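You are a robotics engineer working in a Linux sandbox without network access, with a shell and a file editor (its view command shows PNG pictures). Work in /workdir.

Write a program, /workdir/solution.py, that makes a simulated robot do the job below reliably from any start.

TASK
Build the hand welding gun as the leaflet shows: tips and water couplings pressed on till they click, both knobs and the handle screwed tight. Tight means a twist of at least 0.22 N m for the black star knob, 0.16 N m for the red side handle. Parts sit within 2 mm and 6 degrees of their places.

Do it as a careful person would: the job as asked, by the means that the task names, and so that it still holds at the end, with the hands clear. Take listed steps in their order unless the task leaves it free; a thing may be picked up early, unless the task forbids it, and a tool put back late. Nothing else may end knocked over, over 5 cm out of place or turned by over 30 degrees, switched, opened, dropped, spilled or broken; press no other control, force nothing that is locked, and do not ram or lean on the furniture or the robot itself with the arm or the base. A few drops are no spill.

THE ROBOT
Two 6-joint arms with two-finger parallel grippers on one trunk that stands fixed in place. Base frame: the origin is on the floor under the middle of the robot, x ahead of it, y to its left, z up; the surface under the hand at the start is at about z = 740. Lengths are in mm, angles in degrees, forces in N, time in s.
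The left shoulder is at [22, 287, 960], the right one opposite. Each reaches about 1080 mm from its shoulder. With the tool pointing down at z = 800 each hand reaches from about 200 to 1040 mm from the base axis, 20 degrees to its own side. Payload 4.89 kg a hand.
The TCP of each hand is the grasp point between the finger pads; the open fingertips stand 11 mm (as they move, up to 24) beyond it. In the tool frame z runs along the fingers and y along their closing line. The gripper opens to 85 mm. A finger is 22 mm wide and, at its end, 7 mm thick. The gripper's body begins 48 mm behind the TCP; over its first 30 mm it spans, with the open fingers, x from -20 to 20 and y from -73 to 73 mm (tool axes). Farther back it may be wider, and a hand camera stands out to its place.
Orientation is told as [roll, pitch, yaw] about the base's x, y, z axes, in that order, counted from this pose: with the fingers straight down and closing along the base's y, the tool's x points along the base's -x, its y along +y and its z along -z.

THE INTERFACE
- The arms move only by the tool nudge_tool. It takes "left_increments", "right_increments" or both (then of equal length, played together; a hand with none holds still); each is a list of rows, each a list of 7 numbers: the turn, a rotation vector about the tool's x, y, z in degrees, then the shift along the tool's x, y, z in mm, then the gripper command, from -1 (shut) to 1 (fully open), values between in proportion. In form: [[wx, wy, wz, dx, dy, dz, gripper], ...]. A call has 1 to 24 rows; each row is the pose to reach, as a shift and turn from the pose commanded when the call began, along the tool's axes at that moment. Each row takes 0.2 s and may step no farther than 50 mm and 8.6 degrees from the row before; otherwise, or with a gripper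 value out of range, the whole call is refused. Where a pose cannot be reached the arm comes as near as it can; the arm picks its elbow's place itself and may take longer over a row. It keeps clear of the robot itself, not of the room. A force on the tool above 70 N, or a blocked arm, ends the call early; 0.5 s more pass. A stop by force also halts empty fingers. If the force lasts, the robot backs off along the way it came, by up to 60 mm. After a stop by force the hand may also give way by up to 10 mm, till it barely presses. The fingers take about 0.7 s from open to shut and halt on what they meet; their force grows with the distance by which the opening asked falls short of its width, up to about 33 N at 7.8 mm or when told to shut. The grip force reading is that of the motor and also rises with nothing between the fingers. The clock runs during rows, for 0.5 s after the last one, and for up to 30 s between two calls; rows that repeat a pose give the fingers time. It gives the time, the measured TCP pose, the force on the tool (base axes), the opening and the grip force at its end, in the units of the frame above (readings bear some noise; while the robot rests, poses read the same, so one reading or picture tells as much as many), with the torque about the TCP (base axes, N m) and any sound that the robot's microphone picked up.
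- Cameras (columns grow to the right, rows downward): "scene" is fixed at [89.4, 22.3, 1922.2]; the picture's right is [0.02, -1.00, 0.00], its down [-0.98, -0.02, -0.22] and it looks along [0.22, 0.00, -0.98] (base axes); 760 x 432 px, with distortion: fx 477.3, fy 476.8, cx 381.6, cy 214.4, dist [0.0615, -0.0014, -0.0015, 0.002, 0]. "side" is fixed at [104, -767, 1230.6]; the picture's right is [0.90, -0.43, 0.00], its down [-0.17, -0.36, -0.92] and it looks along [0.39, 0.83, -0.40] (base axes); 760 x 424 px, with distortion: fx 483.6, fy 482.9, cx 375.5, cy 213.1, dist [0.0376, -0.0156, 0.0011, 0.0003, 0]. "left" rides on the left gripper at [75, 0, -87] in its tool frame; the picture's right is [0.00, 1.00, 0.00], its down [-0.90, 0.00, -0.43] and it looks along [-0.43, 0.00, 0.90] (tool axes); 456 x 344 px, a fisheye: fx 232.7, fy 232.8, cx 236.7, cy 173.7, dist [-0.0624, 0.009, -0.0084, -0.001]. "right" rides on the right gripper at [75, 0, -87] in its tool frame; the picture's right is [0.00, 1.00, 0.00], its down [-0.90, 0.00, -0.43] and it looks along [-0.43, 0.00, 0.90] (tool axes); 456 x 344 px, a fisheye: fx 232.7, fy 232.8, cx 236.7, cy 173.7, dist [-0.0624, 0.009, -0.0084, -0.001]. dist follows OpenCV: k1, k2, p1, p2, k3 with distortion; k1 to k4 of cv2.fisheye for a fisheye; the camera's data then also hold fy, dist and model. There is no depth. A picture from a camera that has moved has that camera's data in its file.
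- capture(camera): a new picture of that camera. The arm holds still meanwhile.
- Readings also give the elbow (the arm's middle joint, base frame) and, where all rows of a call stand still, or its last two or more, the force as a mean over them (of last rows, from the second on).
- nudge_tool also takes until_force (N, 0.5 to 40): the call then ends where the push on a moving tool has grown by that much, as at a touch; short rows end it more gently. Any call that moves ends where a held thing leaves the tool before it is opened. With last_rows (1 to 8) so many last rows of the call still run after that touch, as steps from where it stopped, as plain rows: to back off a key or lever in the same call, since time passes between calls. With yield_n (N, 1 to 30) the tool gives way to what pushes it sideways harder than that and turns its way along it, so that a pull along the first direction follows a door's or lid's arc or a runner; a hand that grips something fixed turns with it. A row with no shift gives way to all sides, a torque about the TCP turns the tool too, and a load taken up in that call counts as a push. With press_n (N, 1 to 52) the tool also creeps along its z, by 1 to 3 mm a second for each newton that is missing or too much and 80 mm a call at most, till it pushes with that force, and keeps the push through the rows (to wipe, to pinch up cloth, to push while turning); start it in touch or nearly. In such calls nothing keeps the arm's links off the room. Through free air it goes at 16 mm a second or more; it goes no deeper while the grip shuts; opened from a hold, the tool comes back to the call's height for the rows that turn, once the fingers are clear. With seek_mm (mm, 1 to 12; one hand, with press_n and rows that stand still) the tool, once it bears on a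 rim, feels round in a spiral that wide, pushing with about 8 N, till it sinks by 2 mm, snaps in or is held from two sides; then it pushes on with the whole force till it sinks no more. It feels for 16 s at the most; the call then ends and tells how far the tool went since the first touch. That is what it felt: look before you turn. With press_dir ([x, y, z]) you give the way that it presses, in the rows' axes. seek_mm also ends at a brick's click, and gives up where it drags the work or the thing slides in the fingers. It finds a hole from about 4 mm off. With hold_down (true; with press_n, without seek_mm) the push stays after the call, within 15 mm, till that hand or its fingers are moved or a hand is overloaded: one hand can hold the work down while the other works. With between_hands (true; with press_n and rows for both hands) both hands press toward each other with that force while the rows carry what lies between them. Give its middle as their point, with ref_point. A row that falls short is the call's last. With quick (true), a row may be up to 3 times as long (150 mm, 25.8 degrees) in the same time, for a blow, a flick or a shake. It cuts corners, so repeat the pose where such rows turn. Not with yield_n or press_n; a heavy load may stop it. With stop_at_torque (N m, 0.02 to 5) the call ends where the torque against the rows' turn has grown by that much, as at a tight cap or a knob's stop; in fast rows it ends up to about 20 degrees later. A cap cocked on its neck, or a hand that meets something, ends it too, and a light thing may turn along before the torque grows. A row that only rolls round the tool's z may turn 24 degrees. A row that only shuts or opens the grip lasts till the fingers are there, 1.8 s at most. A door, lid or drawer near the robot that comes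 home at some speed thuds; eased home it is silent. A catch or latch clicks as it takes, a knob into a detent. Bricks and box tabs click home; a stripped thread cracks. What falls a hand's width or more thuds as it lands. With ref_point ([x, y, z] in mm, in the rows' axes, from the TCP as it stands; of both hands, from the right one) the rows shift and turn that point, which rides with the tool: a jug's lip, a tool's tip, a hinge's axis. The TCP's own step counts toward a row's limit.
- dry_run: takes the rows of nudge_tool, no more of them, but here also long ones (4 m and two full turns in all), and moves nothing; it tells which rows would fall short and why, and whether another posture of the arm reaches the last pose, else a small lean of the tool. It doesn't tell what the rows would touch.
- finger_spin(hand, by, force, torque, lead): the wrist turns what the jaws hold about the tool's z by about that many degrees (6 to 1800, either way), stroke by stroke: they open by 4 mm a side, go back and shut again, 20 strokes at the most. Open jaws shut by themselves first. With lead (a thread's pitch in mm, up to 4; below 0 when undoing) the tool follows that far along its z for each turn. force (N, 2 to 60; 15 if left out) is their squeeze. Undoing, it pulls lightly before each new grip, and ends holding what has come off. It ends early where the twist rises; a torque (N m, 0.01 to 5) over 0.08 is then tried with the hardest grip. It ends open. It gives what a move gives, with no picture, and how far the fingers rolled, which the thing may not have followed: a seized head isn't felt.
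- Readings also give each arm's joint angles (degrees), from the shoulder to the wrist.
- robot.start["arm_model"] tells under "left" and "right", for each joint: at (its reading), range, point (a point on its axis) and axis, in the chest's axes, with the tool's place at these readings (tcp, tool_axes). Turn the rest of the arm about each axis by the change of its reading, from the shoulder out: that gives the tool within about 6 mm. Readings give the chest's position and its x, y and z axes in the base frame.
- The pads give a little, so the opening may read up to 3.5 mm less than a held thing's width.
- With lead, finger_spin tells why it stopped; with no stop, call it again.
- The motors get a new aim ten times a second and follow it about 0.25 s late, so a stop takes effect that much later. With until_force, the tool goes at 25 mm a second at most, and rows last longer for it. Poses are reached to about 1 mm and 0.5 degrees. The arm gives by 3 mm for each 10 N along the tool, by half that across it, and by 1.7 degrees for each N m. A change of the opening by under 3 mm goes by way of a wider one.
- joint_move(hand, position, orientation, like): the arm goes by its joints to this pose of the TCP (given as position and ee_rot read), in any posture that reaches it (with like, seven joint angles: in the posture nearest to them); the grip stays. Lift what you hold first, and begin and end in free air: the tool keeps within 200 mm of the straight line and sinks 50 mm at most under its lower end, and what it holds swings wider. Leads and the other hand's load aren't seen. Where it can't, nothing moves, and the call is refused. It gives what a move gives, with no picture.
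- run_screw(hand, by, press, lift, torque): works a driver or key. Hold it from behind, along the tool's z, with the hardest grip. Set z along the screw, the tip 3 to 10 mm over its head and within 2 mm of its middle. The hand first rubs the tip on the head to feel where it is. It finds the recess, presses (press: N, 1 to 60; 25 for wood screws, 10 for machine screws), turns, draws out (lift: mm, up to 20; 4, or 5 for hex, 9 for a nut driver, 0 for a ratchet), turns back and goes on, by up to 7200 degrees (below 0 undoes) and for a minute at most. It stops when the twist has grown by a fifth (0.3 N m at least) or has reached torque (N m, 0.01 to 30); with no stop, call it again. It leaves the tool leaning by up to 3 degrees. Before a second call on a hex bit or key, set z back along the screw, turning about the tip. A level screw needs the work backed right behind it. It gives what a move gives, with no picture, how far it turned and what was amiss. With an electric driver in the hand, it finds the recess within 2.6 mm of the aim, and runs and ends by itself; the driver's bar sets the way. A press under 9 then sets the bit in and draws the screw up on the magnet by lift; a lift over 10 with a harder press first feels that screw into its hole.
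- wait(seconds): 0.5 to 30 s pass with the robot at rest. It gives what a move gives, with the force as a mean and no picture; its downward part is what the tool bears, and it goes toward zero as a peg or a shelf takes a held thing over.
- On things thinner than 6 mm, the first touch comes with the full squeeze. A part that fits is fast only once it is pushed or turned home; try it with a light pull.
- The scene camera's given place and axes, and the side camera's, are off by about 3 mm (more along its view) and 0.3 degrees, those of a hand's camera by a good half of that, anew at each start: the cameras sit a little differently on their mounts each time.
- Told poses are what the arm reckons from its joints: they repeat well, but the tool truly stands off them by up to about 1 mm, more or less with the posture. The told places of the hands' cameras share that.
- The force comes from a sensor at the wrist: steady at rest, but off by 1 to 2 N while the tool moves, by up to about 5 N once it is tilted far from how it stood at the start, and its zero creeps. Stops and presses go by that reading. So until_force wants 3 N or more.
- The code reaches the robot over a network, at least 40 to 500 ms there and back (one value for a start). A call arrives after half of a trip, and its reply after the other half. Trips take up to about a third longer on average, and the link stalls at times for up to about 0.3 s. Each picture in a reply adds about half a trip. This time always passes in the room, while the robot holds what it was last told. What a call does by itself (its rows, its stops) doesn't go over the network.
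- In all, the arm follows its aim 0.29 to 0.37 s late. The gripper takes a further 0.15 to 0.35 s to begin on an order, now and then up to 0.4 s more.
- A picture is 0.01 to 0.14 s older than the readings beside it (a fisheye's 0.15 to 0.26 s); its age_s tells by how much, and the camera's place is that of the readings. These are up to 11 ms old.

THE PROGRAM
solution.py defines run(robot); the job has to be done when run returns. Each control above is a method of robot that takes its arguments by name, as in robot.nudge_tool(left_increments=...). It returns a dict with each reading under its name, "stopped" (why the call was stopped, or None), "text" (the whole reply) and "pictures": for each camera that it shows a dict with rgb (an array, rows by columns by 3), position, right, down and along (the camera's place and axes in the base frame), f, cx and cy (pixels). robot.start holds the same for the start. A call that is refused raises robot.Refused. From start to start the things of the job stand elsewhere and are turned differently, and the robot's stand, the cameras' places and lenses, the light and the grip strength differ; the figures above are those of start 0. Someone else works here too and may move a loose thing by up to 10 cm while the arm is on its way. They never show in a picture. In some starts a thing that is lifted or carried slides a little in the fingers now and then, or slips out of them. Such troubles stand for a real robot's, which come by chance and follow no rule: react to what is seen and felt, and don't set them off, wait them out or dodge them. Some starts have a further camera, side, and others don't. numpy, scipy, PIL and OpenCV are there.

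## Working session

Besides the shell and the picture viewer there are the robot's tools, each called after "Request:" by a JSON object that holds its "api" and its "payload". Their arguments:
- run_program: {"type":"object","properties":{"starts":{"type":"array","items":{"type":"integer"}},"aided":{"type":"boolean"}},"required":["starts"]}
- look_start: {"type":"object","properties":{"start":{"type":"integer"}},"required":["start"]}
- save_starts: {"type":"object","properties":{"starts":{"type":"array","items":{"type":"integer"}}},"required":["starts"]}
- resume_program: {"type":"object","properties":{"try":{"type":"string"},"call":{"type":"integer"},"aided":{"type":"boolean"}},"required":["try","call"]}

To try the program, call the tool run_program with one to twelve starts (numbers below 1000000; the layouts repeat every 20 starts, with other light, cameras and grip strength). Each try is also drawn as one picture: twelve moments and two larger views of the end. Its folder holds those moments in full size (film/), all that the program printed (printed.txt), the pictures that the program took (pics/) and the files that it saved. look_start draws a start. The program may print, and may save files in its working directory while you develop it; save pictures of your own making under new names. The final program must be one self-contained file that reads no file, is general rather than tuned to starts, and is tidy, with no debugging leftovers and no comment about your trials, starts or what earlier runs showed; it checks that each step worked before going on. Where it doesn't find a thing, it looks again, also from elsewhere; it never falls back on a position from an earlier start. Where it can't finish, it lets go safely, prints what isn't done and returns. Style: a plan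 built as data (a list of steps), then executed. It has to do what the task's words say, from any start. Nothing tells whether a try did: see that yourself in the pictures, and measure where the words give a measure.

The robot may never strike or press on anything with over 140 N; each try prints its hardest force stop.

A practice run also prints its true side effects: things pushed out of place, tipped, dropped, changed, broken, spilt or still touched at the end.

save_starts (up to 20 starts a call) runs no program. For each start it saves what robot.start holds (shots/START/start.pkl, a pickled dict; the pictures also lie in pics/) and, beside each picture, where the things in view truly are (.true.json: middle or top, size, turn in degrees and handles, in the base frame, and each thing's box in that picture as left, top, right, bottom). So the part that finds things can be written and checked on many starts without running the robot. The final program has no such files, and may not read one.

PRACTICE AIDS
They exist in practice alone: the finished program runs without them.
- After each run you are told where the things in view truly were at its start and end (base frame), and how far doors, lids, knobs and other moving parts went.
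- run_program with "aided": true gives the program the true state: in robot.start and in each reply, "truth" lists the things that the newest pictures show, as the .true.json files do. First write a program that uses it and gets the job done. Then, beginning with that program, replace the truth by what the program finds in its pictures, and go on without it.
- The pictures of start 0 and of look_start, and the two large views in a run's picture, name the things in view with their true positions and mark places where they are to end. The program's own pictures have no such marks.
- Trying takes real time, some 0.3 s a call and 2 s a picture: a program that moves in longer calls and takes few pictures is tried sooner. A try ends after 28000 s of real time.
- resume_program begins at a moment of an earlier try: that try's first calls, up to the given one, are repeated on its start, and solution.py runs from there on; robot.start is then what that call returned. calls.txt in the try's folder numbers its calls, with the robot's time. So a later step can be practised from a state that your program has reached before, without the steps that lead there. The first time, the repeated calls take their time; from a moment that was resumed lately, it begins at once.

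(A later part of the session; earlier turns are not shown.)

View /workdir/runs/030_start125/film.png

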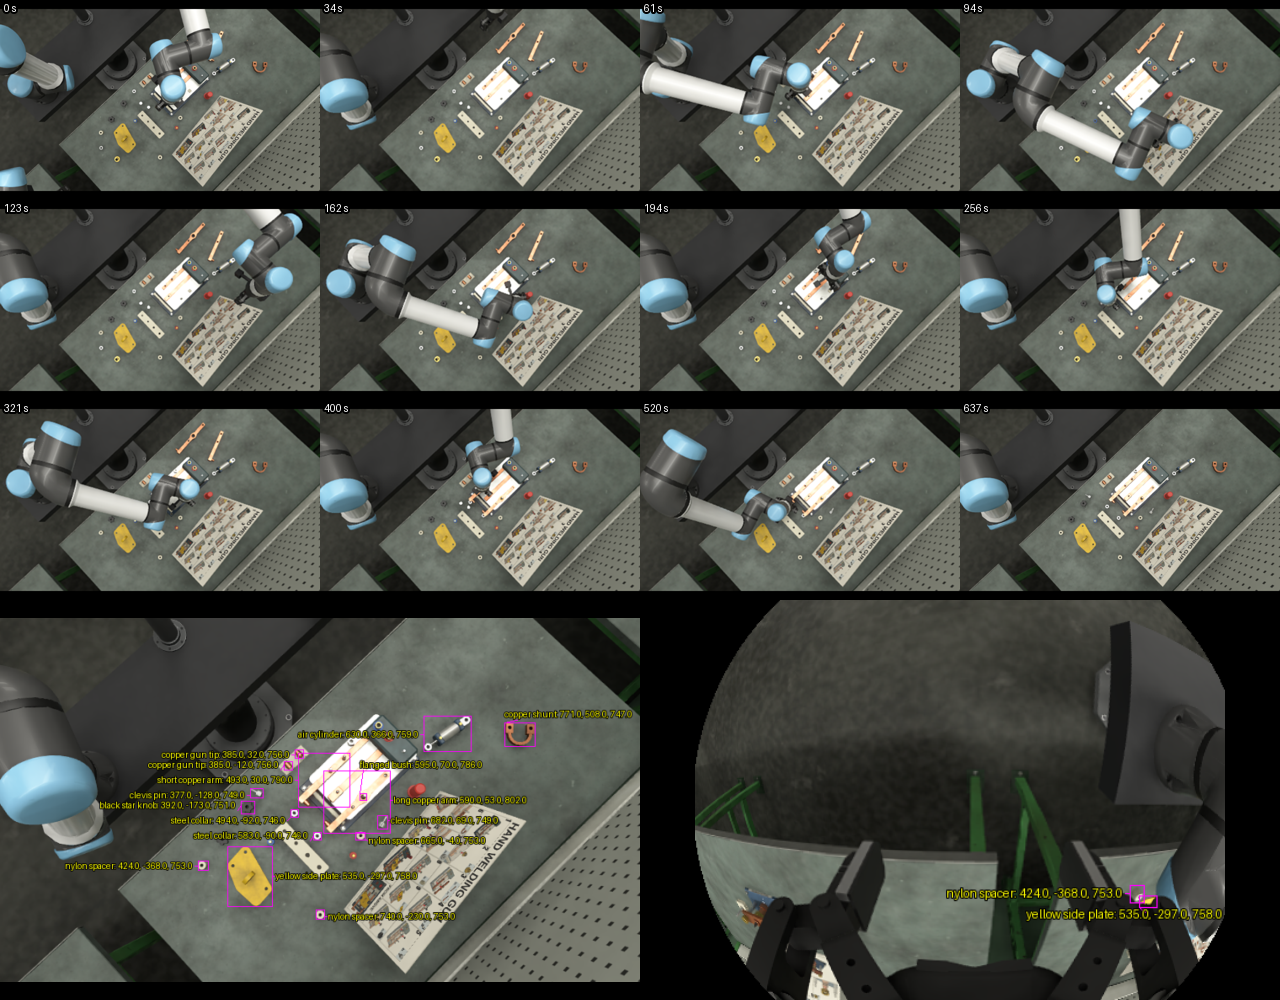

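```bash
cd /workdir; sed -n 253,345p runs/030_start125/log.txt | cut -c1-180; ls runs/030_start124/views | head -3; cat dev/sv.py
```

```text
  view 60
placed [ 0.55 -1.08  0.  ] -0.17 0.76
== freeing steel collar
detour inf False
way clevis pin left 15.56 1.5 7.35 6.72 45.0 33.8
  #192 t=435.4 l p=[ 499.3 -101.2  880.1] r=[0.0, -34.8, 47.8] F=[1.  0.6 0.2] T=[-0.1   0.1   0.02] w=84.8 g=0.1
  #193 t=438.2 l p=[ 504.4 -141.6  884.7] r=[0.4, -45.0, 89.7] F=[-1.6  1.1 -0.9] T=[-0.01 -0.23 -0.15] w=84.8 g=0.0
  view 61
close look clevis pin (array([-0.05, -1.13,  0.  ]), array([0., 0., 1.]), 0.0, 0.1958151453708161)
  #197 t=444.4 l p=[ 504.2 -107.4  801.2] r=[0.3, -45.2, 89.8] F=[-1.2  1.2 -0.7] T=[-0.04 -0.2  -0.1 ] w=34.0 g=0.0
  #198 t=446.6 l p=[ 504.3 -107.2  778.9] r=[0.3, -45.1, 89.8] F=[-0.8  0.6 -0.7] T=[ 0.01 -0.15 -0.06] w=34.0 g=0.1
  view 62
between [0.13 0.54 0.  ] 0.45
  #200 t=448.9 l p=[ 504.3 -107.2  779. ] r=[0.2, -45.1, 89.8] F=[-0.9  1.  -1. ] T=[ 0.03 -0.19 -0.1 ] w=17.6 g=25.7
held clevis pin [-0.7071, 0.0, -0.7071, 14.8121, 0.0, 1.0, 0.0, 0.0, 0.7071, 0.0, -0.7071, 40.3864]
  #201 t=450.8 l p=[ 504.5 -107.1  803.7] r=[0.2, -45.1, 89.8] F=[-0.8  1.7 -1.8] T=[-0.03 -0.16 -0.07] w=17.6 g=26.0
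  view 63
gauge [-0.22  0.37  0.   -0.    0.    0.01] 0.54 [ 0.05  0.41 -0.18 -0.    0.    0.03] 0.54
  #203 t=457.3 l p=[616.1 -10.2 849.5] r=[0.3, 10.5, -11.9] F=[ 0.4 -0.5 -1.1] T=[ 0.07  0.08 -0.02] w=17.6 g=25.6
  #204 t=461.6 l p=[685.4  49.9 792.6] r=[0.2, 44.9, -74.9] F=[-1.2  0.9 -1.7] T=[ 0.04 -0.14 -0.07] w=17.6 g=25.6
  view 64
gauge [-1.01 -0.4  -0.   -0.   -0.   -0.15] 0.58 [-0.83 -0.36  1.    0.   -0.   -0.12] 0.54
  #206 t=463.5 l p=[686.   49.2 792.2] r=[0.2, 44.9, -74.9] F=[-1.5  1.1 -1.3] T=[-0.01 -0.18 -0.09] w=17.6 g=25.8
  #207 t=466.0 l p=[686.6  48.9 767.4] r=[0.2, 44.9, -74.9] F=[-1.2  0.6  1.1] T=[-0.05 -0.18 -0.07] w=17.6 g=25.7 stopped in row 9 (left hand): the force on the tool changed by as
  #208 t=467.6 l p=[686.6  48.9 767.4] r=[0.2, 44.9, -74.9] F=[-1.4  1.3 -0.3] T=[-0.07 -0.2  -0.09] w=33.6 g=0.0
  #209 t=469.5 l p=[686.6  48.7 822.3] r=[0.2, 44.9, -74.9] F=[-1.9  0.7 -2. ] T=[ 0.14 -0.2  -0.17] w=33.6 g=0.0
  view 65
close look clevis pin (array([1.22, 0.23, 0.  ]), array([ 0.24, -0.97,  0.  ]), -75.86569038380293, np.float32(0.17945966))
detour inf False
  #211 t=492.5 l p=[309.5 650.3 984.3] r=[-0.5, 12.1, -20.1] F=[-0.3 -0.2 -1.2] T=[0.04 0.   0.  ] w=85.2 g=0.1
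  #212 t=495.4 l p=[  80.1  769.9 1040.1] r=[0.0, 0.0, -0.2] F=[ 1.7  0.4 -0.3] T=[-0.05  0.25  0.  ] w=85.2 g=0.1
way steel collar right 14.2 3.0 3.79 3.81 15.0 27.6
  #215 t=503.4 r p=[ 425.9 -198.1  876.1] r=[-0.3, -12.9, 89.6] F=[-0.4 -0.3  1.2] T=[ 0.   -0.06 -0.02] w=85.2 g=0.0
  #216 t=506.4 r p=[492.7 -85.1 842. ] r=[0.2, -15.0, 104.9] F=[ 1.1 -0.7  1.2] T=[0.04 0.13 0.02] w=85.2 g=0.1
  view 66
close look steel collar (array([-0.79,  0.42,  0.  ]), array([0., 0., 1.]), -90.00000000000001, np.float32(0.38144234))
  #220 t=515.4 r p=[ 497.6 -101.4  798.6] r=[0.2, -15.0, 104.9] F=[ 0.5 -0.5  1.5] T=[0.01 0.04 0.03] w=27.6 g=0.0
  #221 t=518.0 r p=[ 497.4 -101.4  768. ] r=[-0.2, -15.3, 105.1] F=[0.9 0.  1.5] T=[-0.03  0.1   0.03] w=27.6 g=0.1
  #222 t=520.5 r p=[489.5 -73.  767.5] r=[-0.1, -15.2, 105.1] F=[ 1.  -0.6  1.2] T=[0.03 0.11 0.03] w=27.6 g=0.1
  view 67
between [0.09 0.4  0.  ] 0.6
  #224 t=522.5 r p=[489.5 -73.1 767.7] r=[-0.2, -15.3, 105.1] F=[ 0.8 -0.5  1.7] T=[0.03 0.09 0.04] w=19.6 g=25.9
dragging [  7.76 -28.98   0.  ] True
  #225 t=524.7 r p=[ 497.3 -102.   768.1] r=[-0.2, -15.2, 105.1] F=[0.6 0.2 1.6] T=[-0.1   0.05  0.03] w=19.6 g=25.4
  #226 t=526.2 r p=[ 497.3 -101.9  768.1] r=[0.3, -15.0, 105.0] F=[0.4 0.2 1.5] T=[-0.09  0.03  0.02] w=27.6 g=0.0
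  #227 t=528.2 r p=[ 497.  -102.3  823.2] r=[0.1, -15.0, 105.0] F=[ 0.8 -0.2  1.3] T=[-0.01  0.09  0.02] w=27.6 g=0.1
  view 68
close look steel collar (array([-1.16, -0.62,  0.  ]), array([0., 0., 1.]), 105.00000000000001, np.float32(0.36652794))
== freeing steel collar
detour inf False
way steel collar right 9.01 3.0 3.66 1.67 15.0 27.6
  #231 t=551.9 r p=[584.6 -84.3 859.7] r=[0.0, -15.0, 75.1] F=[-0.2  0.5  1.7] T=[-0.12 -0.01 -0.01] w=84.8 g=0.0
  view 69
close look steel collar (array([ 1.27, -2.66,  4.  ]), array([-0.97,  0.23,  0.  ]), 166.54740262747185, np.float32(0.11892136))
  #233 t=559.1 r p=[590.2 -64.4 902.2] r=[0.0, -2.4, -82.5] F=[-0.5 -0.3  1.2] T=[ 0.03 -0.1   0.02] w=84.8 g=0.0
  #234 t=561.2 r p=[591.4 -60.5 909.7] r=[-0.2, -0.2, -109.9] F=[0.  0.1 0.9] T=[-0.02 -0.01  0.01] w=84.8 g=0.1
  view 70
  #236 t=566.5 r p=[591.  -60.9 910. ] r=[0.0, -0.3, 0.0] F=[ 0.3 -0.2  1.4] T=[ 0.02  0.02 -0.01] w=84.8 g=0.0
  view 71
  #238 t=571.7 r p=[590.9 -60.8 910. ] r=[0.0, -0.1, 110.1] F=[ 0.  -0.2  1.3] T=[ 0.01 -0.01 -0.02] w=84.8 g=0.0
  view 72
second look steel collar (array([-205.24,  -63.37,    4.  ]), array([0.84, 0.54, 0.  ]), 32.49450586280923, np.float32(0.100626715))
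way steel collar right 1.29 0.38 0.02 0.03 0.0 35.6
  #242 t=578.3 r p=[ 389.9 -122.1  819.5] r=[-0.4, 0.2, 32.5] F=[-0.2 -0.2  1.4] T=[ 0.03 -0.04  0.02] w=84.8 g=0.0
  view 73
close look steel collar (array([-94.39, -33.44,   0.  ]), array([-0.65,  0.76,  0.  ]), 130.81074425075033, np.float32(0.11326124))
  #244 t=584.4 r p=[ 385.8 -125.   909.9] r=[0.3, -0.1, -74.7] F=[-0.4  0.1  1.7] T=[-0.01 -0.05 -0.01] w=84.8 g=0.0
  view 74
  #246 t=589.6 r p=[ 385.9 -124.9  910. ] r=[0.1, -0.2, 35.0] F=[-0.2  0.1  1.1] T=[-0.02 -0.04  0.  ] w=84.8 g=0.1
  view 75
  #248 t=594.8 r p=[ 385.8 -124.8  910. ] r=[0.2, -0.3, 144.7] F=[-0.9  0.4  1.2] T=[-0.07 -0.16  0.  ] w=84.8 g=0.1
  view 76
second look steel collar (array([204.25,  63.6 ,  -4.  ]), array([0., 0., 1.]), 0.0, np.float32(0.30576998))
way steel collar right 12.01 3.0 6.66 1.67 15.0 25.6
  #252 t=604.6 r p=[583.8 -84.2 842.5] r=[0.1, -15.1, 75.0] F=[ 0.1 -0.2  1.7] T=[-0.02  0.02  0.  ] w=84.8 g=0.0
  view 77
close look steel collar (array([ 1.25, -0.36,  0.  ]), array([0., 0., 1.]), 0.0, np.float32(0.3447657))
  #256 t=613.1 r p=[ 580.8 -101.4  790.4] r=[0.1, -15.1, 75.1] F=[-0.5  0.4  1.5] T=[-0.11 -0.05 -0.03] w=27.2 g=0.1
  #257 t=615.5 r p=[ 580.7 -101.2  768.2] r=[0.0, -15.1, 75.1] F=[0.1 0.2 2. ] T=[-0.1   0.04  0.  ] w=27.2 g=0.1
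  #258 t=618.0 r p=[588.5 -71.9 767.9] r=[0.1, -15.1, 75.1] F=[ 0.1 -0.1  1.5] T=[-0.03  0.03  0.  ] w=27.2 g=0.0
  view 78
between [0.29 0.27 0.  ] 0.54
  #260 t=620.1 r p=[588.5 -72.1 768. ] r=[0.0, -15.1, 75.1] F=[-0.1 -0.2  1.4] T=[0.   0.   0.01] w=19.6 g=25.8
dragging [ -7.76 -28.98   0.  ] True
  #261 t=622.5 r p=[ 580.9 -101.1  768.1] r=[0.0, -15.1, 75.1] F=[0.2 1.1 1.6] T=[-0.19  0.05  0.  ] w=19.6 g=26.0
  #262 t=624.0 r p=[ 580.9 -101.1  768.1] r=[0.0, -15.1, 75.1] F=[0.3 1.1 1.4] T=[-0.2   0.06  0.  ] w=31.6 g=0.0
  #263 t=626.0 r p=[ 580.7 -101.1  822.8] r=[0.1, -15.1, 75.1] F=[-0.3  0.   1.6] T=[-0.07 -0.03 -0.02] w=31.6 g=0.1
  view 79
close look steel collar (array([-0.95,  0.28,  0.  ]), array([0., 0., 1.]), 75.0, np.float32(0.39715058))
  #265 t=628.3 r p=[ 580.7 -101.1  822.8] r=[0.0, -15.1, 75.1] F=[-0.1 -0.3  1.6] T=[-0.02 -0.01  0.  ] w=31.6 g=0.0
  #266 t=634.2 r p=[ 230.2 -711.9  996.2] r=[-0.1, -3.0, 13.6] F=[-0.5  0.   1.6] T=[-0.01 -0.06 -0.01] w=84.8 g=0.1
  #267 t=636.6 r p=[  80.9 -770.9 1040.7] r=[-0.3, 0.1, 0.3] F=[-0.4  0.   0.9] T=[-0.03 -0.08  0.  ] w=84.8 g=0.0
000.pkl
001.pkl
002.pkl
from lib import *
# sv.py run cols scale k...
run,cols,sc=sys.argv[1],int(sys.argv[2]),float(sys.argv[3]); ks=[]
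for a in sys.argv[4:]:
    ks+=list(range(int(a.split('-')[0]),int(a.split('-')[1])+1)) if '-' in a else [int(a)]
ks=[k for k in ks if k<nviews(run)]
show([draw(lv(run,k),sc=sc) for k in ks],cols,labels=ks)
```

```bash
cd /workdir; cat src/e_detect.py src/cc_kinds.py
```

```text
# ------------------------------------------------------------------ finding things by colour and outline

# Each material from shade to glare, in multiples of the bench's colour.
BENCH_SHADES = [(0.55, 0.55, 0.55), (1.25, 1.25, 1.26)]
MATERIALS = {
    "black": [(0.12, 0.115, 0.12), (0.9, 0.84, 0.9)],
    "steel": [(0.8, 0.76, 0.79), (3.0, 2.83, 3.0)],
    "cream": [(1.1, 1.0, 0.94), (3.0, 2.76, 2.7)],
    "copper": [(0.6, 0.33, 0.22), (1.7, 1.08, 0.83), (3.6, 2.7, 2.2)],
    "brass": [(0.5, 0.38, 0.15), (1.55, 1.25, 0.72), (3.0, 2.6, 1.7)],
    "yellow": [(1.2, 0.9, 0.3), (2.1, 1.66, 0.68), (3.0, 2.4, 1.1)],
    "red": [(0.7, 0.13, 0.12), (1.45, 0.5, 0.45), (1.9, 1.0, 1.0)],
    "blue": [(0.2, 0.35, 0.8), (0.65, 0.83, 1.4), (1.1, 1.25, 1.8)],
    "navy": [(0.35, 0.42, 0.55), (0.95, 1.0, 1.17)],
    "teal": [(0.45, 0.53, 0.57), (1.1, 1.15, 1.23)],
}
CHANNEL = {name: k for k, name in enumerate(["any", *MATERIALS])}      # "any" is all but the bench
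CELL, STOREY = 2.0, 4.0             # grid of the search, across and upward
HALF_SHEET = 200                    # pixels for 45 degrees in a view turned to look straight down

# A pose worth a closer look: how far off it may be, the least score that it gets for its colours, and a weight.
Guess = namedtuple("Guess", "frame slack score trust", defaults=(0.0, 1.0))


def bench_colour(views):
    """The colour that the bench has in one camera's pictures."""
    return np.median([np.median(v.rgb[40:190, 130:330].reshape(-1, 3), 0) for v in views], 0)


def materials_of(rgb, bench):
    """For each pixel and material, how much better that material suits it than the bench does."""
    def tone(colours):
        logs = np.log(colours + 0.08 * bench) - np.log(bench)
        return np.c_[logs.mean(1), logs[:, 0] - logs[:, 1], logs[:, 2] - logs[:, 1]].astype(np.float32)

    pixels, likeness = tone(rgb), []
    for shades in [BENCH_SHADES, *MATERIALS.values()]:
        shades = np.exp(ndimage.zoom(np.log(shades), (12 / len(shades), 1), order=1))
        tones = tone(np.minimum(shades * bench, 255.0))
        spread = 0.022 + 0.2 * np.linalg.norm(tones[:, 1:], axis=1)
        weights = np.c_[np.full(len(tones), 0.12), spread, spread].astype(np.float32) ** -2
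        gaps = weights @ pixels.T ** 2 - 2 * (weights * tones) @ pixels.T + (weights * tones ** 2).sum(1)[:, None]
        likeness.append((1 + gaps.min(0) / 6) ** -4)
    likeness = np.array(likeness).T
    rivals = likeness[:, :1] + 0.03
    shares = likeness / (likeness + rivals)
    shares[:, 0] = 1 - likeness[:, 0] / (rivals[:, 0] + likeness[:, 1:].max(1) / 2)
    return shares


class Evidence:
    """The materials that some views show above a stretch of the bench, known things left out."""

    def __init__(self, views, bench, low, high, known=()):
        self.origin = np.floor(np.array(low) / CELL).astype(int)
        self.size = np.ceil(np.array(high) / CELL).astype(int) - self.origin
        self.views, self.storeys = views, {}
        self.sheets = [self._sheet(view, bench[view.side], known) for view in views]

    @staticmethod
    def _sheet(view, bench, known):
        """The view as seen straight down: weighted material shares, and last the weight (0 to 255)."""
        slopes = np.stack(np.mgrid[-HALF_SHEET:HALF_SHEET, -HALF_SHEET:HALF_SHEET], -1) / HALF_SHEET
        rays = unit(np.dstack([slopes, -np.ones(slopes.shape[:2])]))
        pixels = view.project(view.eye + rays)
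        weight = view.shows(pixels) * np.round(255 * np.clip((-rays[..., 2] - 0.69) / 0.31, 0, 1) ** 2)
        for thing in known:
            for solid in thing.kind.shape.solids:
                corners = apply(thing.frame, solid.corners) - view.eye
                corners = HALF_SHEET * (1 + corners[:, 1::-1] / np.maximum(-corners[:, 2:], 10))
                outline = cv2.convexHull(np.round(corners).astype(np.int32))
                cv2.polylines(cv2.fillConvexPoly(weight, outline, 0), [outline], True, 0, 3)
        seen = weight > 0
        sheet = np.zeros((*weight.shape, len(CHANNEL) + 1), np.uint8)
        sheet[seen, :-1] = materials_of(sample(view.rgb, pixels)[seen], bench) * weight[seen, None] + 0.5
        sheet[..., -1] = weight
        return sheet

    def storey(self, level):
        """Material shares (0 to 255) on the grid at one height; middling where nothing is seen."""
        if level not in self.storeys:
            total = np.zeros((*self.size, len(CHANNEL) + 1), np.float32) + 0.004
            total[..., -1] = 0.01
            for view, sheet in zip(self.views, self.sheets):
                reach = (view.eye[2] - TABLE - level * STOREY) / CELL
                foot = view.eye[:2] / CELL - self.origin
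                low, high = np.clip([foot - reach, foot + reach], 0, self.size).astype(int)
                if np.all(high > low):
                    x, y = HALF_SHEET * (1 + (low - foot) / reach)
                    mapping = np.array([[HALF_SHEET / reach, 0, y], [0, HALF_SHEET / reach, x]])
                    size, flags = tuple(map(int, high - low))[::-1], cv2.INTER_LINEAR | cv2.WARP_INVERSE_MAP
                    patch = cv2.warpAffine(sheet, mapping, size, flags=flags)
                    total[low[0]:high[0], low[1]:high[1]] += np.float32(100 / reach ** 2) * patch
            self.storeys[level] = (255 * total[..., :-1] / total[..., -1:]).astype(np.uint8)
        return self.storeys[level]

    def share(self, cells, height, colour):
        """Share of a material at grid cells, 0 to 1."""
        x, y = np.clip(cells[..., 0], 0, self.size[0] - 1), np.clip(cells[..., 1], 0, self.size[1] - 1)
        return self.storey(round(height / STOREY))[x, y, CHANNEL[colour]] / np.float32(255)

    def score(self, kind, frame):
        """How well the colours suit a resting thing at one pose."""
        rest = kind.rest_of(frame)
        places, heights, colours, inside = stencil(kind, rest)
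        cells = np.round(apply(frame @ inverse(kind.rests[rest]), np.c_[places, heights])[:, :2] / CELL).astype(int)
        shares = np.array([self.share(*point) for point in zip(cells - self.origin, heights, colours)])
        return np.where(inside, shares, 1 - shares).mean()

    def search(self, kind, rest, count):
        """The likeliest few poses of a kind of thing lying in one of its rests."""
        places, heights, colours, inside = stencil(kind, rest)
        period = kind.period_at(kind.rests[rest])
        yaws = np.arange(-period / 2, period / 2, np.clip(250 / kind.radius, 2, 15)) if period else np.zeros(1)
        if kind is LEAFLET:
            yaws = yaws[np.abs(yaws) < 40]
        offsets = np.round(np.einsum("aij,pj->pai", turn(yaws[:, None] * UP)[:, :2, :2], places - places[0]) / CELL)
        offsets, coarse = offsets.astype(np.int16), 1 + (kind.radius > 150)
        first = self.storey(round(heights[0] / STOREY))[::coarse, ::coarse, CHANNEL[colours[0]]]
        cells = coarse * np.argwhere(first > 115).astype(np.int16)
        turns = np.tile(np.arange(len(yaws), dtype=np.int16), len(cells))
        cells, scores = np.repeat(cells, len(yaws), 0), np.zeros(len(turns), np.float32)
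        for k in range(len(places)):
            share = self.share(cells + offsets[k, turns], heights[k], colours[k])
            scores += (share if inside[k] else 1 - share) / len(places)
            if k % 6 == 5 and len(scores) > 4000:
                best = np.argpartition(-scores, len(scores) // 2)[:len(scores) // 2]
                cells, turns, scores = cells[best], turns[best], scores[best]
        found = []
        while len(found) < count and np.any(scores > 0.58):
            k = scores.argmax()
            frame = flat(*(cells[k] + self.origin) * CELL, TABLE, yaws[turns[k]]) @ flat(*-places[0], 0)
            found.append(frame @ kind.rests[rest])
            alike = (period < 360) | (np.abs(wrap(yaws[turns] - yaws[turns[k]])) < (100 if kind.radius > 30 else 25))
            scores[alike & (np.linalg.norm(cells - cells[k], axis=1) * CELL < min(6 + kind.radius / 2, 35))] = 0
        return found


@functools.cache
def stencil(kind, rest):
    """Test points of a resting thing: place, height, material, and whether it should be there."""
    frame = kind.rests[rest]
    origin, heights, colours = kind.shape.relief(frame, border=6)
    gap, nearest = ndimage.distance_transform_edt(colours == "", return_indices=True)
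    holes = [apply(frame, centre)[:2] - origin for centre, _ in kind.shape.holes] if abs(frame[2, 2]) > 0.99 else []
    grid = np.stack(np.indices(heights.shape), -1)
    whole = heights < 90
    for centre, (_, radius) in zip(holes, kind.shape.holes):
        whole &= np.linalg.norm(grid - centre, axis=2) > radius + 0.5

    def scatter(mask, count):
        cells = np.argwhere(mask)
        chosen = [cells[ndimage.distance_transform_edt(mask)[mask].argmax()]]
        distance = np.full(len(cells), np.inf)
        while len(chosen) < min(count, len(cells)):
            distance = np.minimum(distance, np.linalg.norm(cells - chosen[-1], axis=1))
            chosen.append(cells[distance.argmax()])
        return chosen

    areas = {c: ndimage.binary_erosion(whole & (colours == c), iterations=2 if kind.radius > 30 else 1)
             for c in dict.fromkeys(solid.colour for solid in kind.shape.solids)}
    areas = sorted((area for area in areas.values() if area.sum() > 12), key=lambda area: -area.sum())
    total = sum(area.sum() ** 0.5 for area in areas)
    points = [(k / 48 * total / area.sum() ** 0.5, cell, True) for area in areas
              for k, cell in enumerate(scatter(area, round(48 * area.sum() ** 0.5 / total)))]
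    rim = (gap > 3) & (gap <= 4.5) & whole[tuple(nearest)]
    points += [((k + 1) / 32, cell, False) for k, cell in enumerate(scatter(rim, 32))]
    points += [(0.3, np.round(centre).astype(int), False) for centre in holes for _ in range(8 // len(holes))]
    _, cells, inside = zip(*sorted(points, key=lambda point: point[0]))
    source = tuple(nearest[(slice(None), *np.transpose(cells))])
    return np.array(cells) + origin, heights[source], colours[source], inside


def best_views(views, point, count):
    """The views that show a point largest and most squarely."""
    def worth(view):
        away = view.eye - point
        return view.shows(view.project([point]))[0] * unit(away)[2] ** 2 / np.linalg.norm(away)

    return sorted((view for view in views if worth(view) > 0), key=worth)[-count:]


def refit(thing, views, others, slack=4.0):
    """A resting thing's pose as the views show it, and its support; slack is how far off it may be."""
    kind, middle = thing.kind, thing.middle
    blockers = [(other.kind.shape, other.frame) for other in others
                if np.linalg.norm(other.middle - middle) < other.kind.radius + kind.radius + 60]
    turning = slack * 100 / max(kind.radius, 30) if kind.period_at(thing.frame) else 0
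    scale = max((view.focal[0] / np.linalg.norm(view.eye - middle) for view in views), default=1)
    widest = np.clip(1.5 * slack * scale, 3, 12)
    return fit(kind.shape, thing.frame, views, (slack, slack, 0, 0, 0, turning), widest, pose(middle), blockers)


def tips_in(tray, evidence):
    """The ways in which a tray may hold tips, scored by whether copper shows there."""
    frame, support = refit(tray, best_views(evidence.views, tray.middle, 4), (), 3)
    for y, yaw in itertools.product(GROOVES if support > 0.3 else (), (0, 180)):
        groove = frame @ flat(0, y, TIP_IN_TRAY, yaw)
        cells = np.round(apply(groove, [(x, 0, 0) for x in (-4, 0, 4)])[:, :2] / CELL).astype(int) - evidence.origin
        copper, cream = (evidence.share(cells, TIP_IN_TRAY + 4, colour).mean() for colour in ("copper", "cream"))
        yield Guess(groove @ step((-TIP.middle[2], 0, 0, 0, 90, 0)), 0.2, 0.3 + 0.5 * copper / max(copper, cream, 0.01))


def right_way_round(tip, view):
    """How likely a tip's ends are as supposed, from 0 to 1: its mouth is a dark hole and its nose is not."""
    eye = apply(inverse(tip.frame), view.eye) - TIP.middle
    if np.linalg.norm(eye) > 230 or abs(unit(eye)[2]) < 0.3:
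        return 1.0
    along = np.sign(eye[2]) * np.arange(TIP.middle[2], -4.5, -0.5)[:, None, None] * UP
    points = TIP.middle + along + np.array([[-2], [0], [2]]) * unit(np.cross(eye, UP))
    brightness = sample(view.rgb, view.project(apply(tip.frame, points))).mean((1, 2)) + 1
    nose = 2 * brightness[:13].min() / np.median(brightness[18:])
    return min(nose if eye[2] > 0 else 1 / nose, 1.0)


def sightings(evidence, kind, count, known, expected):
    """Candidates for a kind of thing, rated by both colour and outline."""
    trays = [thing for thing in known if thing.kind is TRAY]
    slacks = (15,) if kind.radius > 150 else (4, 1.2) if kind is TIP else (4,)
    guesses = [Guess(frame, slack) for rest in range(len(kind.rests))
               for frame in evidence.search(kind, rest, count + 5) for slack in slacks]
    if kind in (LONG_ARM, SHORT_ARM):
        guesses += [Guess(guess.frame @ pose((x, 0, 0)), 4) for guess in guesses[:3] for x in (-20, -10, 10, 20)]
    guesses += [Guess(thing.frame, 2, 0.7, 1.2) for thing in expected]
    guesses = [guess for guess in guesses if not any(tray.covers(apply(guess.frame, kind.middle)) for tray in trays)]
    if kind is TIP:
        guesses += [guess for tray in trays for guess in tips_in(tray, evidence)]
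    for guess in guesses:
        thing = Thing(kind, guess.frame)
        views = best_views(evidence.views, thing.middle, 4)
        thing.frame, support = refit(thing, views, known, guess.slack)
        score = max(guess.score, evidence.score(kind, thing.frame) if guess.slack > 1 else 0)
        likely = min((right_way_round(thing, view) for view in views if kind is TIP), default=1)
        thing.merit = guess.trust * (score - 0.45) * support * likely * (0.85 if kind.rest_of(thing.frame) else 1)
        yield thing


def find(views, bench, low, high, wanted, known, expected=(), least=0.06):
    """The things of a list of kinds that the views show between two corners, beside the known ones."""
    wanted, found = list(wanted), []
    for smallest in (150, 30, 0):
        kinds = [kind for kind in dict.fromkeys(wanted) if kind.radius >= smallest]
        if not kinds:
            continue
        solid = [thing for thing in known + found if thing.kind is not TRAY]
        evidence, ground = Evidence(views, bench, low, high, solid), Ground(solid)
        candidates = [thing for kind in kinds
                      for thing in sightings(evidence, kind, wanted.count(kind), known + found, expected)]
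        for thing in sorted(candidates, key=lambda thing: -thing.merit):
            if thing.merit > least and thing.kind in wanted and ground.overlap(thing) < 0.35:
                wanted.remove(thing.kind)
                found.append(thing)
                ground.add(thing)
        wanted = [kind for kind in wanted if kind.radius < smallest]
    return found


# ------------------------------------------------------------------ kinds of things

# A grip closes on a point along the part's y, turned if need be; depths tell how far the fingertips pass that point.
Grip = namedtuple("Grip", "point width depths turned", defaults=((0, 0, 0),))


class Kind:
    """A sort of thing: its shape, the ways it can rest on the bench and where it can be gripped."""

    def __init__(self, name, shape, period=360, tilts=(0,), landings=(0,), grips=(), ends=()):
        self.name, self.shape, self.grips = name, shape, [Grip(*grip) for grip in grips]
        self.period = period        # turn about its z after which it looks the same; 0 if round
        corners = shape.corners()
        length = corners[:, 2].max()
        self.compact = period < 360 and not ends
        if self.compact:
            ends = [((0, 0, length / 2), length, (5, 2), (90, 0, 0))]
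        self.ends = [Grip(*grip) for grip in ends]      # for tight places; they lift only a compact part
        self.middle = (corners.min(0) + corners.max(0)) / 2
        self.radius = np.linalg.norm((corners - self.middle)[:, :2], axis=1).max()
        self.skin = np.vstack([corners, shape.points])
        self.tilts = np.array(tilts)
        self.rests = [self.tilted(tilt) for tilt in tilts]
        self.landings = [self.tilted(tilt) for tilt in landings]        # how it may be let go, the best first

    def tilted(self, tilt):
        """Its pose on the bench when tipped over by an angle; a long part tips about its length."""
        about = (tilt, 0, 0) if self.period == 360 else (0, tilt, 0)
        frame = pose(rotation=turn(about)) @ flat(0, 0, 0, self.period % 360 / 2 if tilt % 180 else 0)
        return shifted(frame, (0, 0, -apply(frame, self.skin)[:, 2].min()))

    def rest_of(self, frame):
        """The number of the rest that a pose is nearest to."""
        sideways = frame[2, 1] if self.period == 360 else np.hypot(*frame[2, :2])
        return int(np.abs(self.tilts - bearing((frame[2, 2], sideways))).argmin())

    def period_at(self, frame):
        """The turn about the vertical that leaves it looking the same when it lies like this."""
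        return self.period if abs(frame[2, 2]) > 0.95 else 360

    def poses_at(self, spot, attitude, yaws=range(0, 360, 15)):
        """The poses in which it stands on a spot of the bench, tilted like attitude."""
        lowest = apply(attitude, self.skin)[:, 2].min()
        frame = shifted(attitude, -np.r_[apply(attitude, self.middle)[:2], lowest])
        frames = [frame] if abs(frame[2, 2]) > 0.99 or self.period == 360 else [frame, frame @ flat(0, 0, 0, 180)]
        return [flat(*spot[:2], TABLE, yaw) @ frame for yaw in yaws for frame in frames]

    def settled(self, frame):
        """The pose that it comes to rest in when it is let go."""
        rest = self.rests[self.rest_of(frame)]
        axis = 0 if abs(rest[2, 2]) > 0.95 else 2
        return self.poses_at(apply(frame, self.middle), rest, [bearing(frame[:3, axis]) - bearing(rest[:3, axis])])[0]

    def alike(self, frame):
        """The poses that cannot be told from this one."""
        period = self.period or (15 if abs(frame[2, 2]) > 0.95 else 180)
        return [frame @ flat(0, 0, 0, yaw) for yaw in range(0, 360, period)]


JIG = Kind("jig", jig_shape())
BACKDROP = Kind("backdrop", backdrop_shape())
LEAFLET = Kind("leaflet", leaflet_shape())
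RACK = Kind("rack", rack_shape(), 180)
TRAY = Kind("tray", tray_shape(), 180)
BUSH = Kind("flanged bush", bush_shape(), 0, [0, 111, 180], [0, 21, 36, 111, 135],
            [((0, 0, 14), 17.7, (6, 4)), ((0, 0, 3), 29.8, (7, 4))])
LONG_ARM = Kind("long arm", long_arm_shape(), grips=[((x, 0, 10), 17.7, (7, 4)) for x in (34, 42)],
                ends=[((x, 0, 10), 17.7, (6, 3)) for x in (-50, 90, -85)])
SHORT_ARM = Kind("short arm", short_arm_shape(), grips=[((x, 0, 10), 17.7, (7, 4)) for x in (25, 15, 35)],
                 ends=[((x, 0, 10), 17.7, (6, 3)) for x in (-25, 75, -58)])
CYLINDER = Kind("air cylinder", cylinder_shape(), 360, [0, 90, -90], [0, 25, -25, 90, -90],
                [((x, 0, 17), 30.5, (9, 5)) for x in (-6, -13, 1)]
                + [((-6, 0, 17), 30.5, (7, 4), (roll, 0, 0)) for roll in (70, -70, 90, -90)],
                [((x, 0, 17), 21, (6, 3)) for x in (-65, 65)])
PIN = Kind("clevis pin", pin_shape(), 0, [0, 90, 180], [90, 105, 120],
           [((0, 0, 30), 17.8, (5, 3.5)), ((0, 0, 12), 7.7, (6, 3.5))])
SHUNT = Kind("shunt", shunt_shape(), grips=[((4, 0, 9), 76.8, (6, 4)), ((4, 28.5, 9), 19.6, (6, 4)),
                                            ((4, -28.5, 9), 19.6, (6, 4))])
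COLLAR = Kind("steel collar", tube_shape(9.9, 11.8, "steel"), 0, [0, 90], [0, 15, 30, 90],
              [((0, 0, z), 19.6, (4.5, 3)) for z in (7.5, 9)])
SPACER = Kind("nylon spacer", tube_shape(10.9, 26, "cream"), 0, [0, 90], [0, 15, 90], [((0, 0, 16), 21.8, (7, 4))])
PLATE = Kind("side plate", plate_shape(), grips=[((9, 0, 22), 12, (12, 6))])
KNOB = Kind("star knob", knob_shape(), 60, [0, 50, 90, 180], [0, 15, 50, 90, 105],
            [((0, 0, 14), 32.2, (7, 4)), ((0, 0, 14), 35.6, (7, 4), (0, 0, 30))])
TIP = Kind("tip", tip_shape(), 0, [90, 0, 180], [90, 75], [((0, 0, 12), 15.8, (5, 3))])
HANDLE = Kind("side handle", handle_shape(), 0, [0, 93.4], [0, 93.4], [((0, 0, 68), 28.6, (12, 6))],
              [((0, 0, z), 28.6, (8, 4)) for z in (22, 45, 82)])
RED_COUPLING, BLUE_COUPLING = (
    Kind(colour + " coupling", coupling_shape(colour), 0, [0, 90], [0, 90], [((0, 0, 21), 18.7, (6, 4))])
    for colour in ("red", "blue"))


class Thing:
    def __init__(self, kind, frame):
        self.kind, self.frame = kind, frame
        self.merit = 0.0            # how well the pictures bore it out when it was found

    @property
    def middle(self):
        return apply(self.frame, self.kind.middle)

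    def is_mounted(self):
        return bool(self.kind.grips) and self.middle[2] > TABLE + 45

    def covers(self, point):
        """Whether the thing stands on the bench under a point."""
        return self.kind.shape.distance(apply(inverse(self.frame), [(*point[:2], TABLE + 1)]))[0] < 0
```

```bash
cd /workdir/dev; grep -n -E "view|==" ../runs/030_start125/log.txt | sed -n 25,75p | tr '\n' ' '; python3 sv.py 030:125 4 0.9 32 37 41 42 58 60 61 62 63 66 67 68
```

```text
62:  view 24 64:  view 25 66:  view 26 69:  view 27 71:  view 28 73:  view 29 79:  view 30 81:  view 31 83:  view 32 86:  view 33 88:  view 34 90:  view 35 115:== placing steel collar [ 132.14 -106.88    0.  ] 118:  view 36 122:  view 37 127:  view 38 130:  view 39 136:  view 40 138:== placing steel collar [130.72  -3.91   0.  ] 143:  view 41 147:  view 42 152:  view 43 155:  view 44 161:  view 45 163:== bush on the pivot 166:  view 46 170:  view 47 175:  view 48 178:  view 49 190:  view 50 192:== long arm on the bush 195:  view 51 199:  view 52 204:  view 53 207:  view 54 219:  view 55 221:== short arm on its two studs 226:  view 56 230:  view 57 235:  view 58 238:  view 59 253:  view 60 255:== freeing steel collar 260:  view 61 264:  view 62 269:  view 63 273:  view 64 279:  view 65 287:  view 66 292:  view 67 299:  view 68 
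```

View /workdir/t.png

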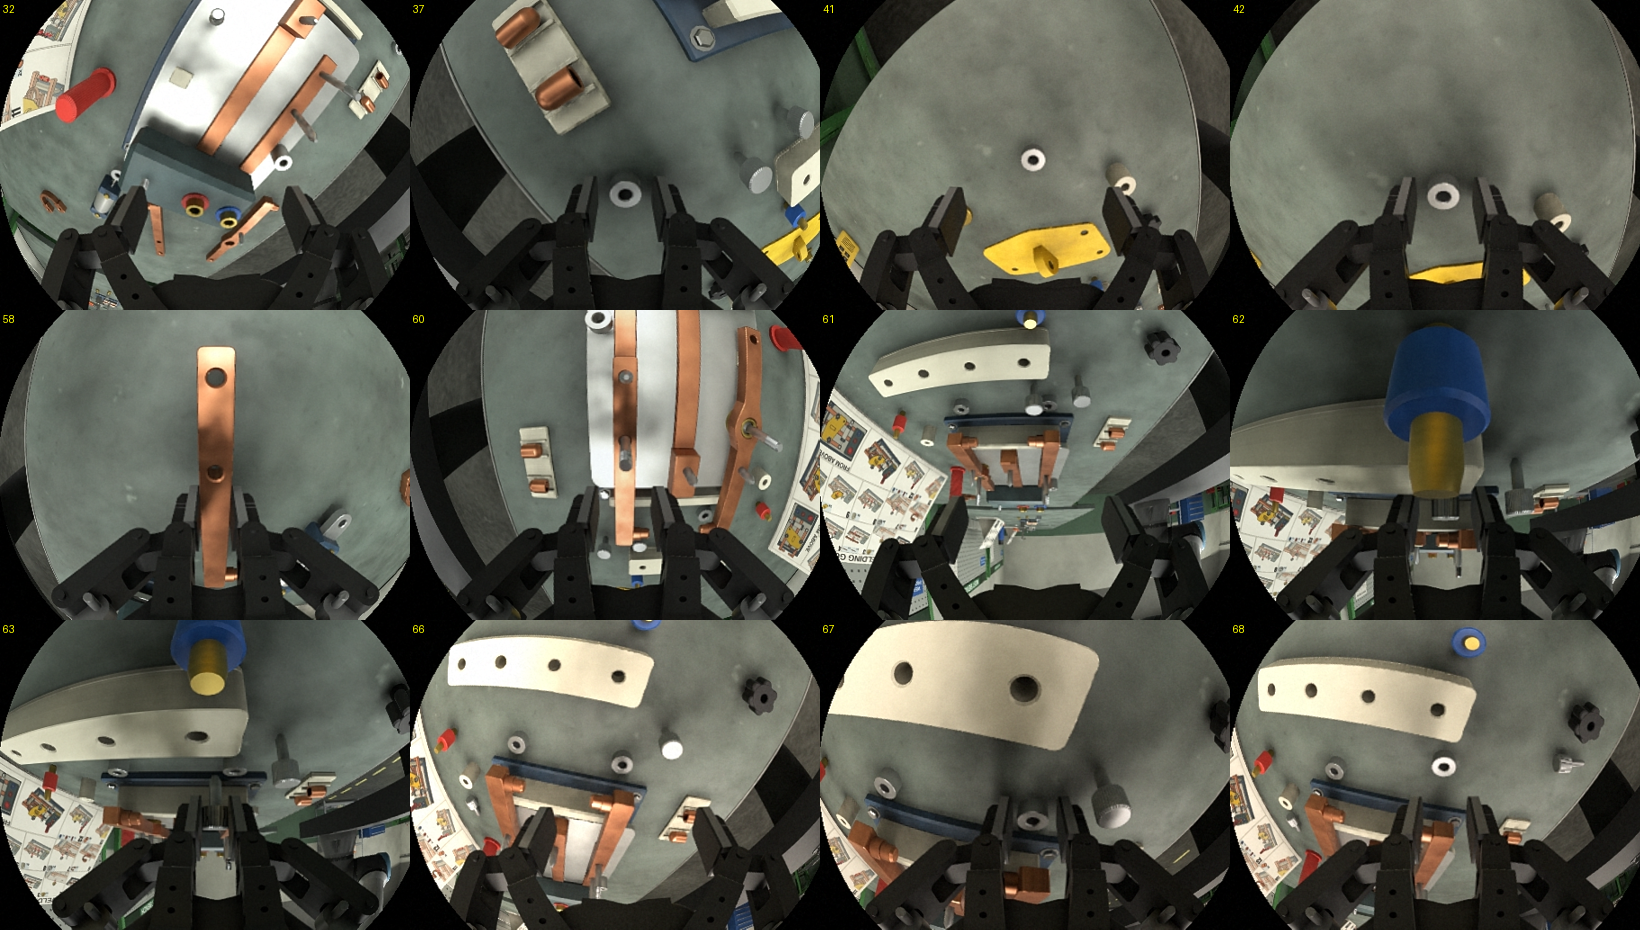

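```bash
cd /workdir; cat src/dd_ground.py src/d_vision.py; cd dev; python3 sv.py 030:124 4 0.9 34 56 57 58 59 60 61 62; cat lib.py | head -60
```

```text
# ------------------------------------------------------------------ obstacles

class Ground:
    """The height of whatever stands on the bench, on a millimetre grid."""

    ORIGIN, SIZE = np.array([-100, -1100]), np.array([1700, 2400])

    def __init__(self, things):
        self.grown = {0: np.full(self.SIZE, TABLE, np.float32)}
        for thing in things:
            self.add(thing)

    def _under(self, thing):
        origin, heights, _ = thing.kind.shape.relief(thing.frame)
        x, y = np.clip(origin - self.ORIGIN, 0, self.SIZE - heights.shape)
        return self.grown[0][x:x + heights.shape[0], y:y + heights.shape[1]], heights

    def add(self, thing):
        window, heights = self._under(thing)
        np.maximum(window, heights, out=window, casting="unsafe")

    def overlap(self, thing):
        """The share of a thing's place that something else takes up."""
        window, heights = self._under(thing)
        return np.mean(window[heights > 0] > TABLE)

    def headroom(self, points, margin):
        """How far some points could sink before one meets an obstacle, widened by margin."""
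        if margin not in self.grown:
            disc = cv2.getStructuringElement(cv2.MORPH_ELLIPSE, (2 * margin + 1,) * 2)
            self.grown[margin] = cv2.dilate(self.grown[0], disc)
        x, y = np.clip(points[:, :2] + 0.5 - self.ORIGIN, 0, self.SIZE - 1).astype(int).T
        return float((points[:, 2] - self.grown[margin][x, y]).min(initial=np.inf))


class Undercroft:
    """Like Ground, but the room under the gun's overhanging arms counts as free."""

    def __init__(self, things):
        self.high, self.low = Ground(things), Ground([thing for thing in things if not thing.is_mounted()])

    def headroom(self, points, margin):
        below = points[:, 2] < TABLE + DECK + 2
        return min(self.low.headroom(points[below], margin), self.high.headroom(points[~below], margin))


# ------------------------------------------------------------------ pictures

class View:
    """One picture of a hand's fisheye camera, with the place it was taken from."""

    def __init__(self, picture, side, tool, opening, mount):
        self.rgb = np.asarray(picture["rgb"], np.float32)
        self.focal = np.array([picture["f"], picture["fy"]])
        self.centre = np.array([picture["cx"], picture["cy"]])
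        self.lens = np.r_[np.asarray(picture["dist"], float)[::-1], 1.0]
        axes = np.array([picture["right"], picture["down"], picture["along"]], float).T
        self.told = pose(picture["position"], Rotation.from_matrix(axes).as_matrix())
        self.side, self.tool, self.opening = side, tool, opening
        self.remount(mount)

    def remount(self, mount):
        self.frame = self.told @ mount
        self.eye = self.frame[:3, 3]
        height, width = self.rgb.shape[:2]
        clear = np.zeros((height, width), np.uint8)
        cv2.circle(clear, (width // 2, height // 2), int(0.485 * width), 1, -1)
        clear[:4] = clear[-4:] = 0
        for x0, x1, y0, y1, z0, z1 in gripper_boxes(self.opening)[:-2]:
            corners = np.array(list(itertools.product((x0 - 1, x1 + 1), (y0 - 1, y1 + 1), (z0, z1 + 1))))
            outline = cv2.convexHull(self.project(apply(self.tool, corners)).astype(np.int32))
            cv2.fillConvexPoly(clear, outline, 0)
        self.clear = clear

    def pixels(self, local):
        """Pixels of points given in the camera's axes."""
        off_axis = np.hypot(local[..., 0], local[..., 1]) + 1e-9
        angle = np.minimum(np.arctan2(off_axis, local[..., 2]), 1.5)
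        scale = angle * np.polyval(self.lens, angle ** 2) / off_axis
        return local[..., :2] * scale[..., None] * self.focal + self.centre

    def project(self, points):
        return self.pixels(apply(inverse(self.frame), points))

    def shows(self, pixels):
        return sample(self.clear, pixels, cv2.INTER_NEAREST) > 0

    def edge_offsets(self, pixels, normals, reach):
        """How far along each normal the likeliest edge lies, and how distinct it is (0 to 1)."""
        along = np.arange(-reach - 1.5, reach + 1.51, 0.5)
        lines = pixels[:, None] + along[None, :, None] * normals[:, None]
        sideways = (normals[:, ::-1] * (-1, 1))[:, None]
        profile = sum(sample(self.rgb, lines + k * sideways, cv2.INTER_CUBIC) for k in (-1, 0, 1)) / 3
        slope = np.linalg.norm(profile[:, 3:] - profile[:, :-3], axis=2) / 1.5
        along = (along[3:] + along[:-3]) / 2
        before, here, after = slope[:, :-2], slope[:, 1:-1], slope[:, 2:]
        merit = np.where((here >= after) & (here > before),
                         here ** 0.7 * np.exp(-(along[1:-1] / reach) ** 2), 0)
        best = np.arange(len(pixels)), merit.argmax(1)
        a, b, c = before[best], here[best], after[best]
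        found = merit[best] > 0
        offsets = along[1:-1][best[1]] + 0.25 * (a - c) / np.minimum(a - 2 * b + c, -1e-6)
        return np.where(found, offsets, 0), found * b ** 2 / (b ** 2 + 12.0 ** 2)


def sample(image, pixels, how=cv2.INTER_LINEAR):
    grid = np.asarray(pixels, np.float32)
    if grid.ndim == 2:
        return cv2.remap(image, grid[None], None, how)[0]
    return cv2.remap(image, grid, None, how)


def visible_edges(shape, view, local, blockers):
    """The edge points that a view shows of a shape at pose local (in the camera's axes)."""
    eye = inverse(local)[:3, 3]
    points, tangents = shape.edges(eye)
    pixels = view.pixels(apply(local, points))
    keep = view.shows(pixels) & (np.abs((unit(eye - points) * tangents).sum(1)) < 0.95)
    keep[keep] = ~shape.hides(points[keep], eye)
    for other, place in blockers:
        into = inverse(place) @ view.frame
        keep[keep] = ~other.hides(apply(into @ local, points[keep]), into[:3, 3], 0.5)
    points, tangents, pixels = points[keep], tangents[keep], pixels[keep]
    direction = unit(view.pixels(apply(local, points + 0.1 * tangents)) - pixels)
    return points, pixels, direction[:, ::-1] * (1, -1)


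def adjust(shape, views, local_pose, sigma, widest, blockers=()):
    """Finds the numbers for which local_pose(view, numbers) lays the shape on the pictures' edges.

    sigma tells how far each number may be from zero, widest how many pixels away an edge may be.
    Also gives the share of the edges that are borne out by the pictures.
    """
    sigma = np.asarray(sigma, float)
    free = np.flatnonzero(sigma)
    numbers, support = np.zeros(len(sigma)), 0.0
    stiffness = (0.6 / sigma[free]) ** 2
    for reach in np.geomspace(widest, 1.5, int(2.6 * np.log(widest)) + 1):
        slopes, misses, weights = [], [], []
        for view in views:
            points, pixels, normals = visible_edges(shape, view, local_pose(view, numbers), blockers)
            if len(points) == 0:
                continue
            offsets, distinct = view.edge_offsets(pixels, normals, reach)
            moved = [view.pixels(apply(local_pose(view, numbers + 0.01 * np.eye(len(sigma))[k]), points))
                     for k in free]
            slopes.append(((np.array(moved) - pixels) * normals).sum(2).T / 0.01)
            misses.append(offsets)
            weights.append(distinct)
        if sum(map(len, misses)) < 12:
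            return numbers, 0.0
        slopes, misses, weights = np.vstack(slopes), np.concatenate(misses), np.concatenate(weights)
        change = np.zeros(len(free))
        for softness in (1.0, 0.6, 0.4, 0.3, 0.25, 0.25):
            weight = weights / (1 + ((misses - slopes @ change) / (softness * reach)) ** 2)
            change = np.linalg.solve(slopes.T @ (slopes * weight[:, None]) + np.diag(stiffness),
                                     slopes.T @ (weight * misses) - stiffness * numbers[free])
        numbers[free] += change
        support = float(np.mean(weights * np.exp(-(misses - slopes @ change) ** 2)))
    return numbers, support


def fit(shape, guess, views, sigma, widest, about, blockers=()):
    """The pose near guess that suits the pictures best, and its support; sigma is in about's axes."""
    relative = inverse(about) @ guess
    numbers, support = adjust(shape, views, lambda view, n: inverse(view.frame) @ about @ step(n) @ relative,
                              sigma, widest, blockers)
    return about @ step(numbers) @ relative, support
import sys,glob,pickle,time
sys.path.insert(0,'/workdir/dev')
for _f in sorted(glob.glob('/workdir/src/[a-y]*.py')): exec(compile(open(_f).read(),_f,'exec'))
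from sheet import sheet
from truth import truth
np.set_printoptions(precision=2,suppress=True,linewidth=200)
def rundir(n):
    r,_,s=str(n).partition(':'); return sorted(glob.glob(f'/workdir/runs/{int(r):03d}_start{s or "*"}'))[0]
def lv(run,k):
    d=pickle.load(open(f'{rundir(run)}/views/{k:03d}.pkl','rb')); v=View.__new__(View); v.__dict__.update(d); v.rgb=v.rgb.astype(np.float32); v.number=k
    v.remount(inverse(v.told)@v.frame); return v
def nviews(run): return len(glob.glob(f'{rundir(run)}/views/*.pkl'))
def old(c,opening=85.):
    tool=pose(c['pose'][0],c['pose'][1]); return View(c,tool,opening,np.eye(4))
def draw(v,items=(),sc=2,crop=None,mask=False):
    im=cv2.resize(v.rgb.astype(np.uint8),None,fx=sc,fy=sc,interpolation=cv2.INTER_CUBIC); allp=[]
    if mask:
        cs,_=cv2.findContours(cv2.resize(v.clear,None,fx=sc,fy=sc,interpolation=cv2.INTER_NEAREST),cv2.RETR_LIST,cv2.CHAIN_APPROX_NONE); cv2.drawContours(im,cs,-1,(255,0,255),1)
    for shape,P,*col in items:
        _,px,_=visible_edges(shape,v,inverse(v.frame)@P,()); allp.append(px)
        for p in px: cv2.circle(im,tuple(np.round((p+.5)*sc*8-4).astype(int)),8,col[0] if col else (0,255,0),-1,cv2.LINE_AA,3)
    if crop is not None and len(allp[0]):
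        lo=np.maximum(allp[0].min(0)-crop,0)*sc; hi=(allp[0].max(0)+crop)*sc; im=im[int(lo[1]):int(hi[1]),int(lo[0]):int(hi[0])]
    return im
def show(ims,cols,size=None,labels=None,out='/workdir/t.png'):
    if size: ims=[cv2.resize(i,None,fx=min(size[0]/i.shape[1],size[1]/i.shape[0]),fy=min(size[0]/i.shape[1],size[1]/i.shape[0]),interpolation=cv2.INTER_AREA) for i in ims]
    sheet(ims,cols,out,labels)
```

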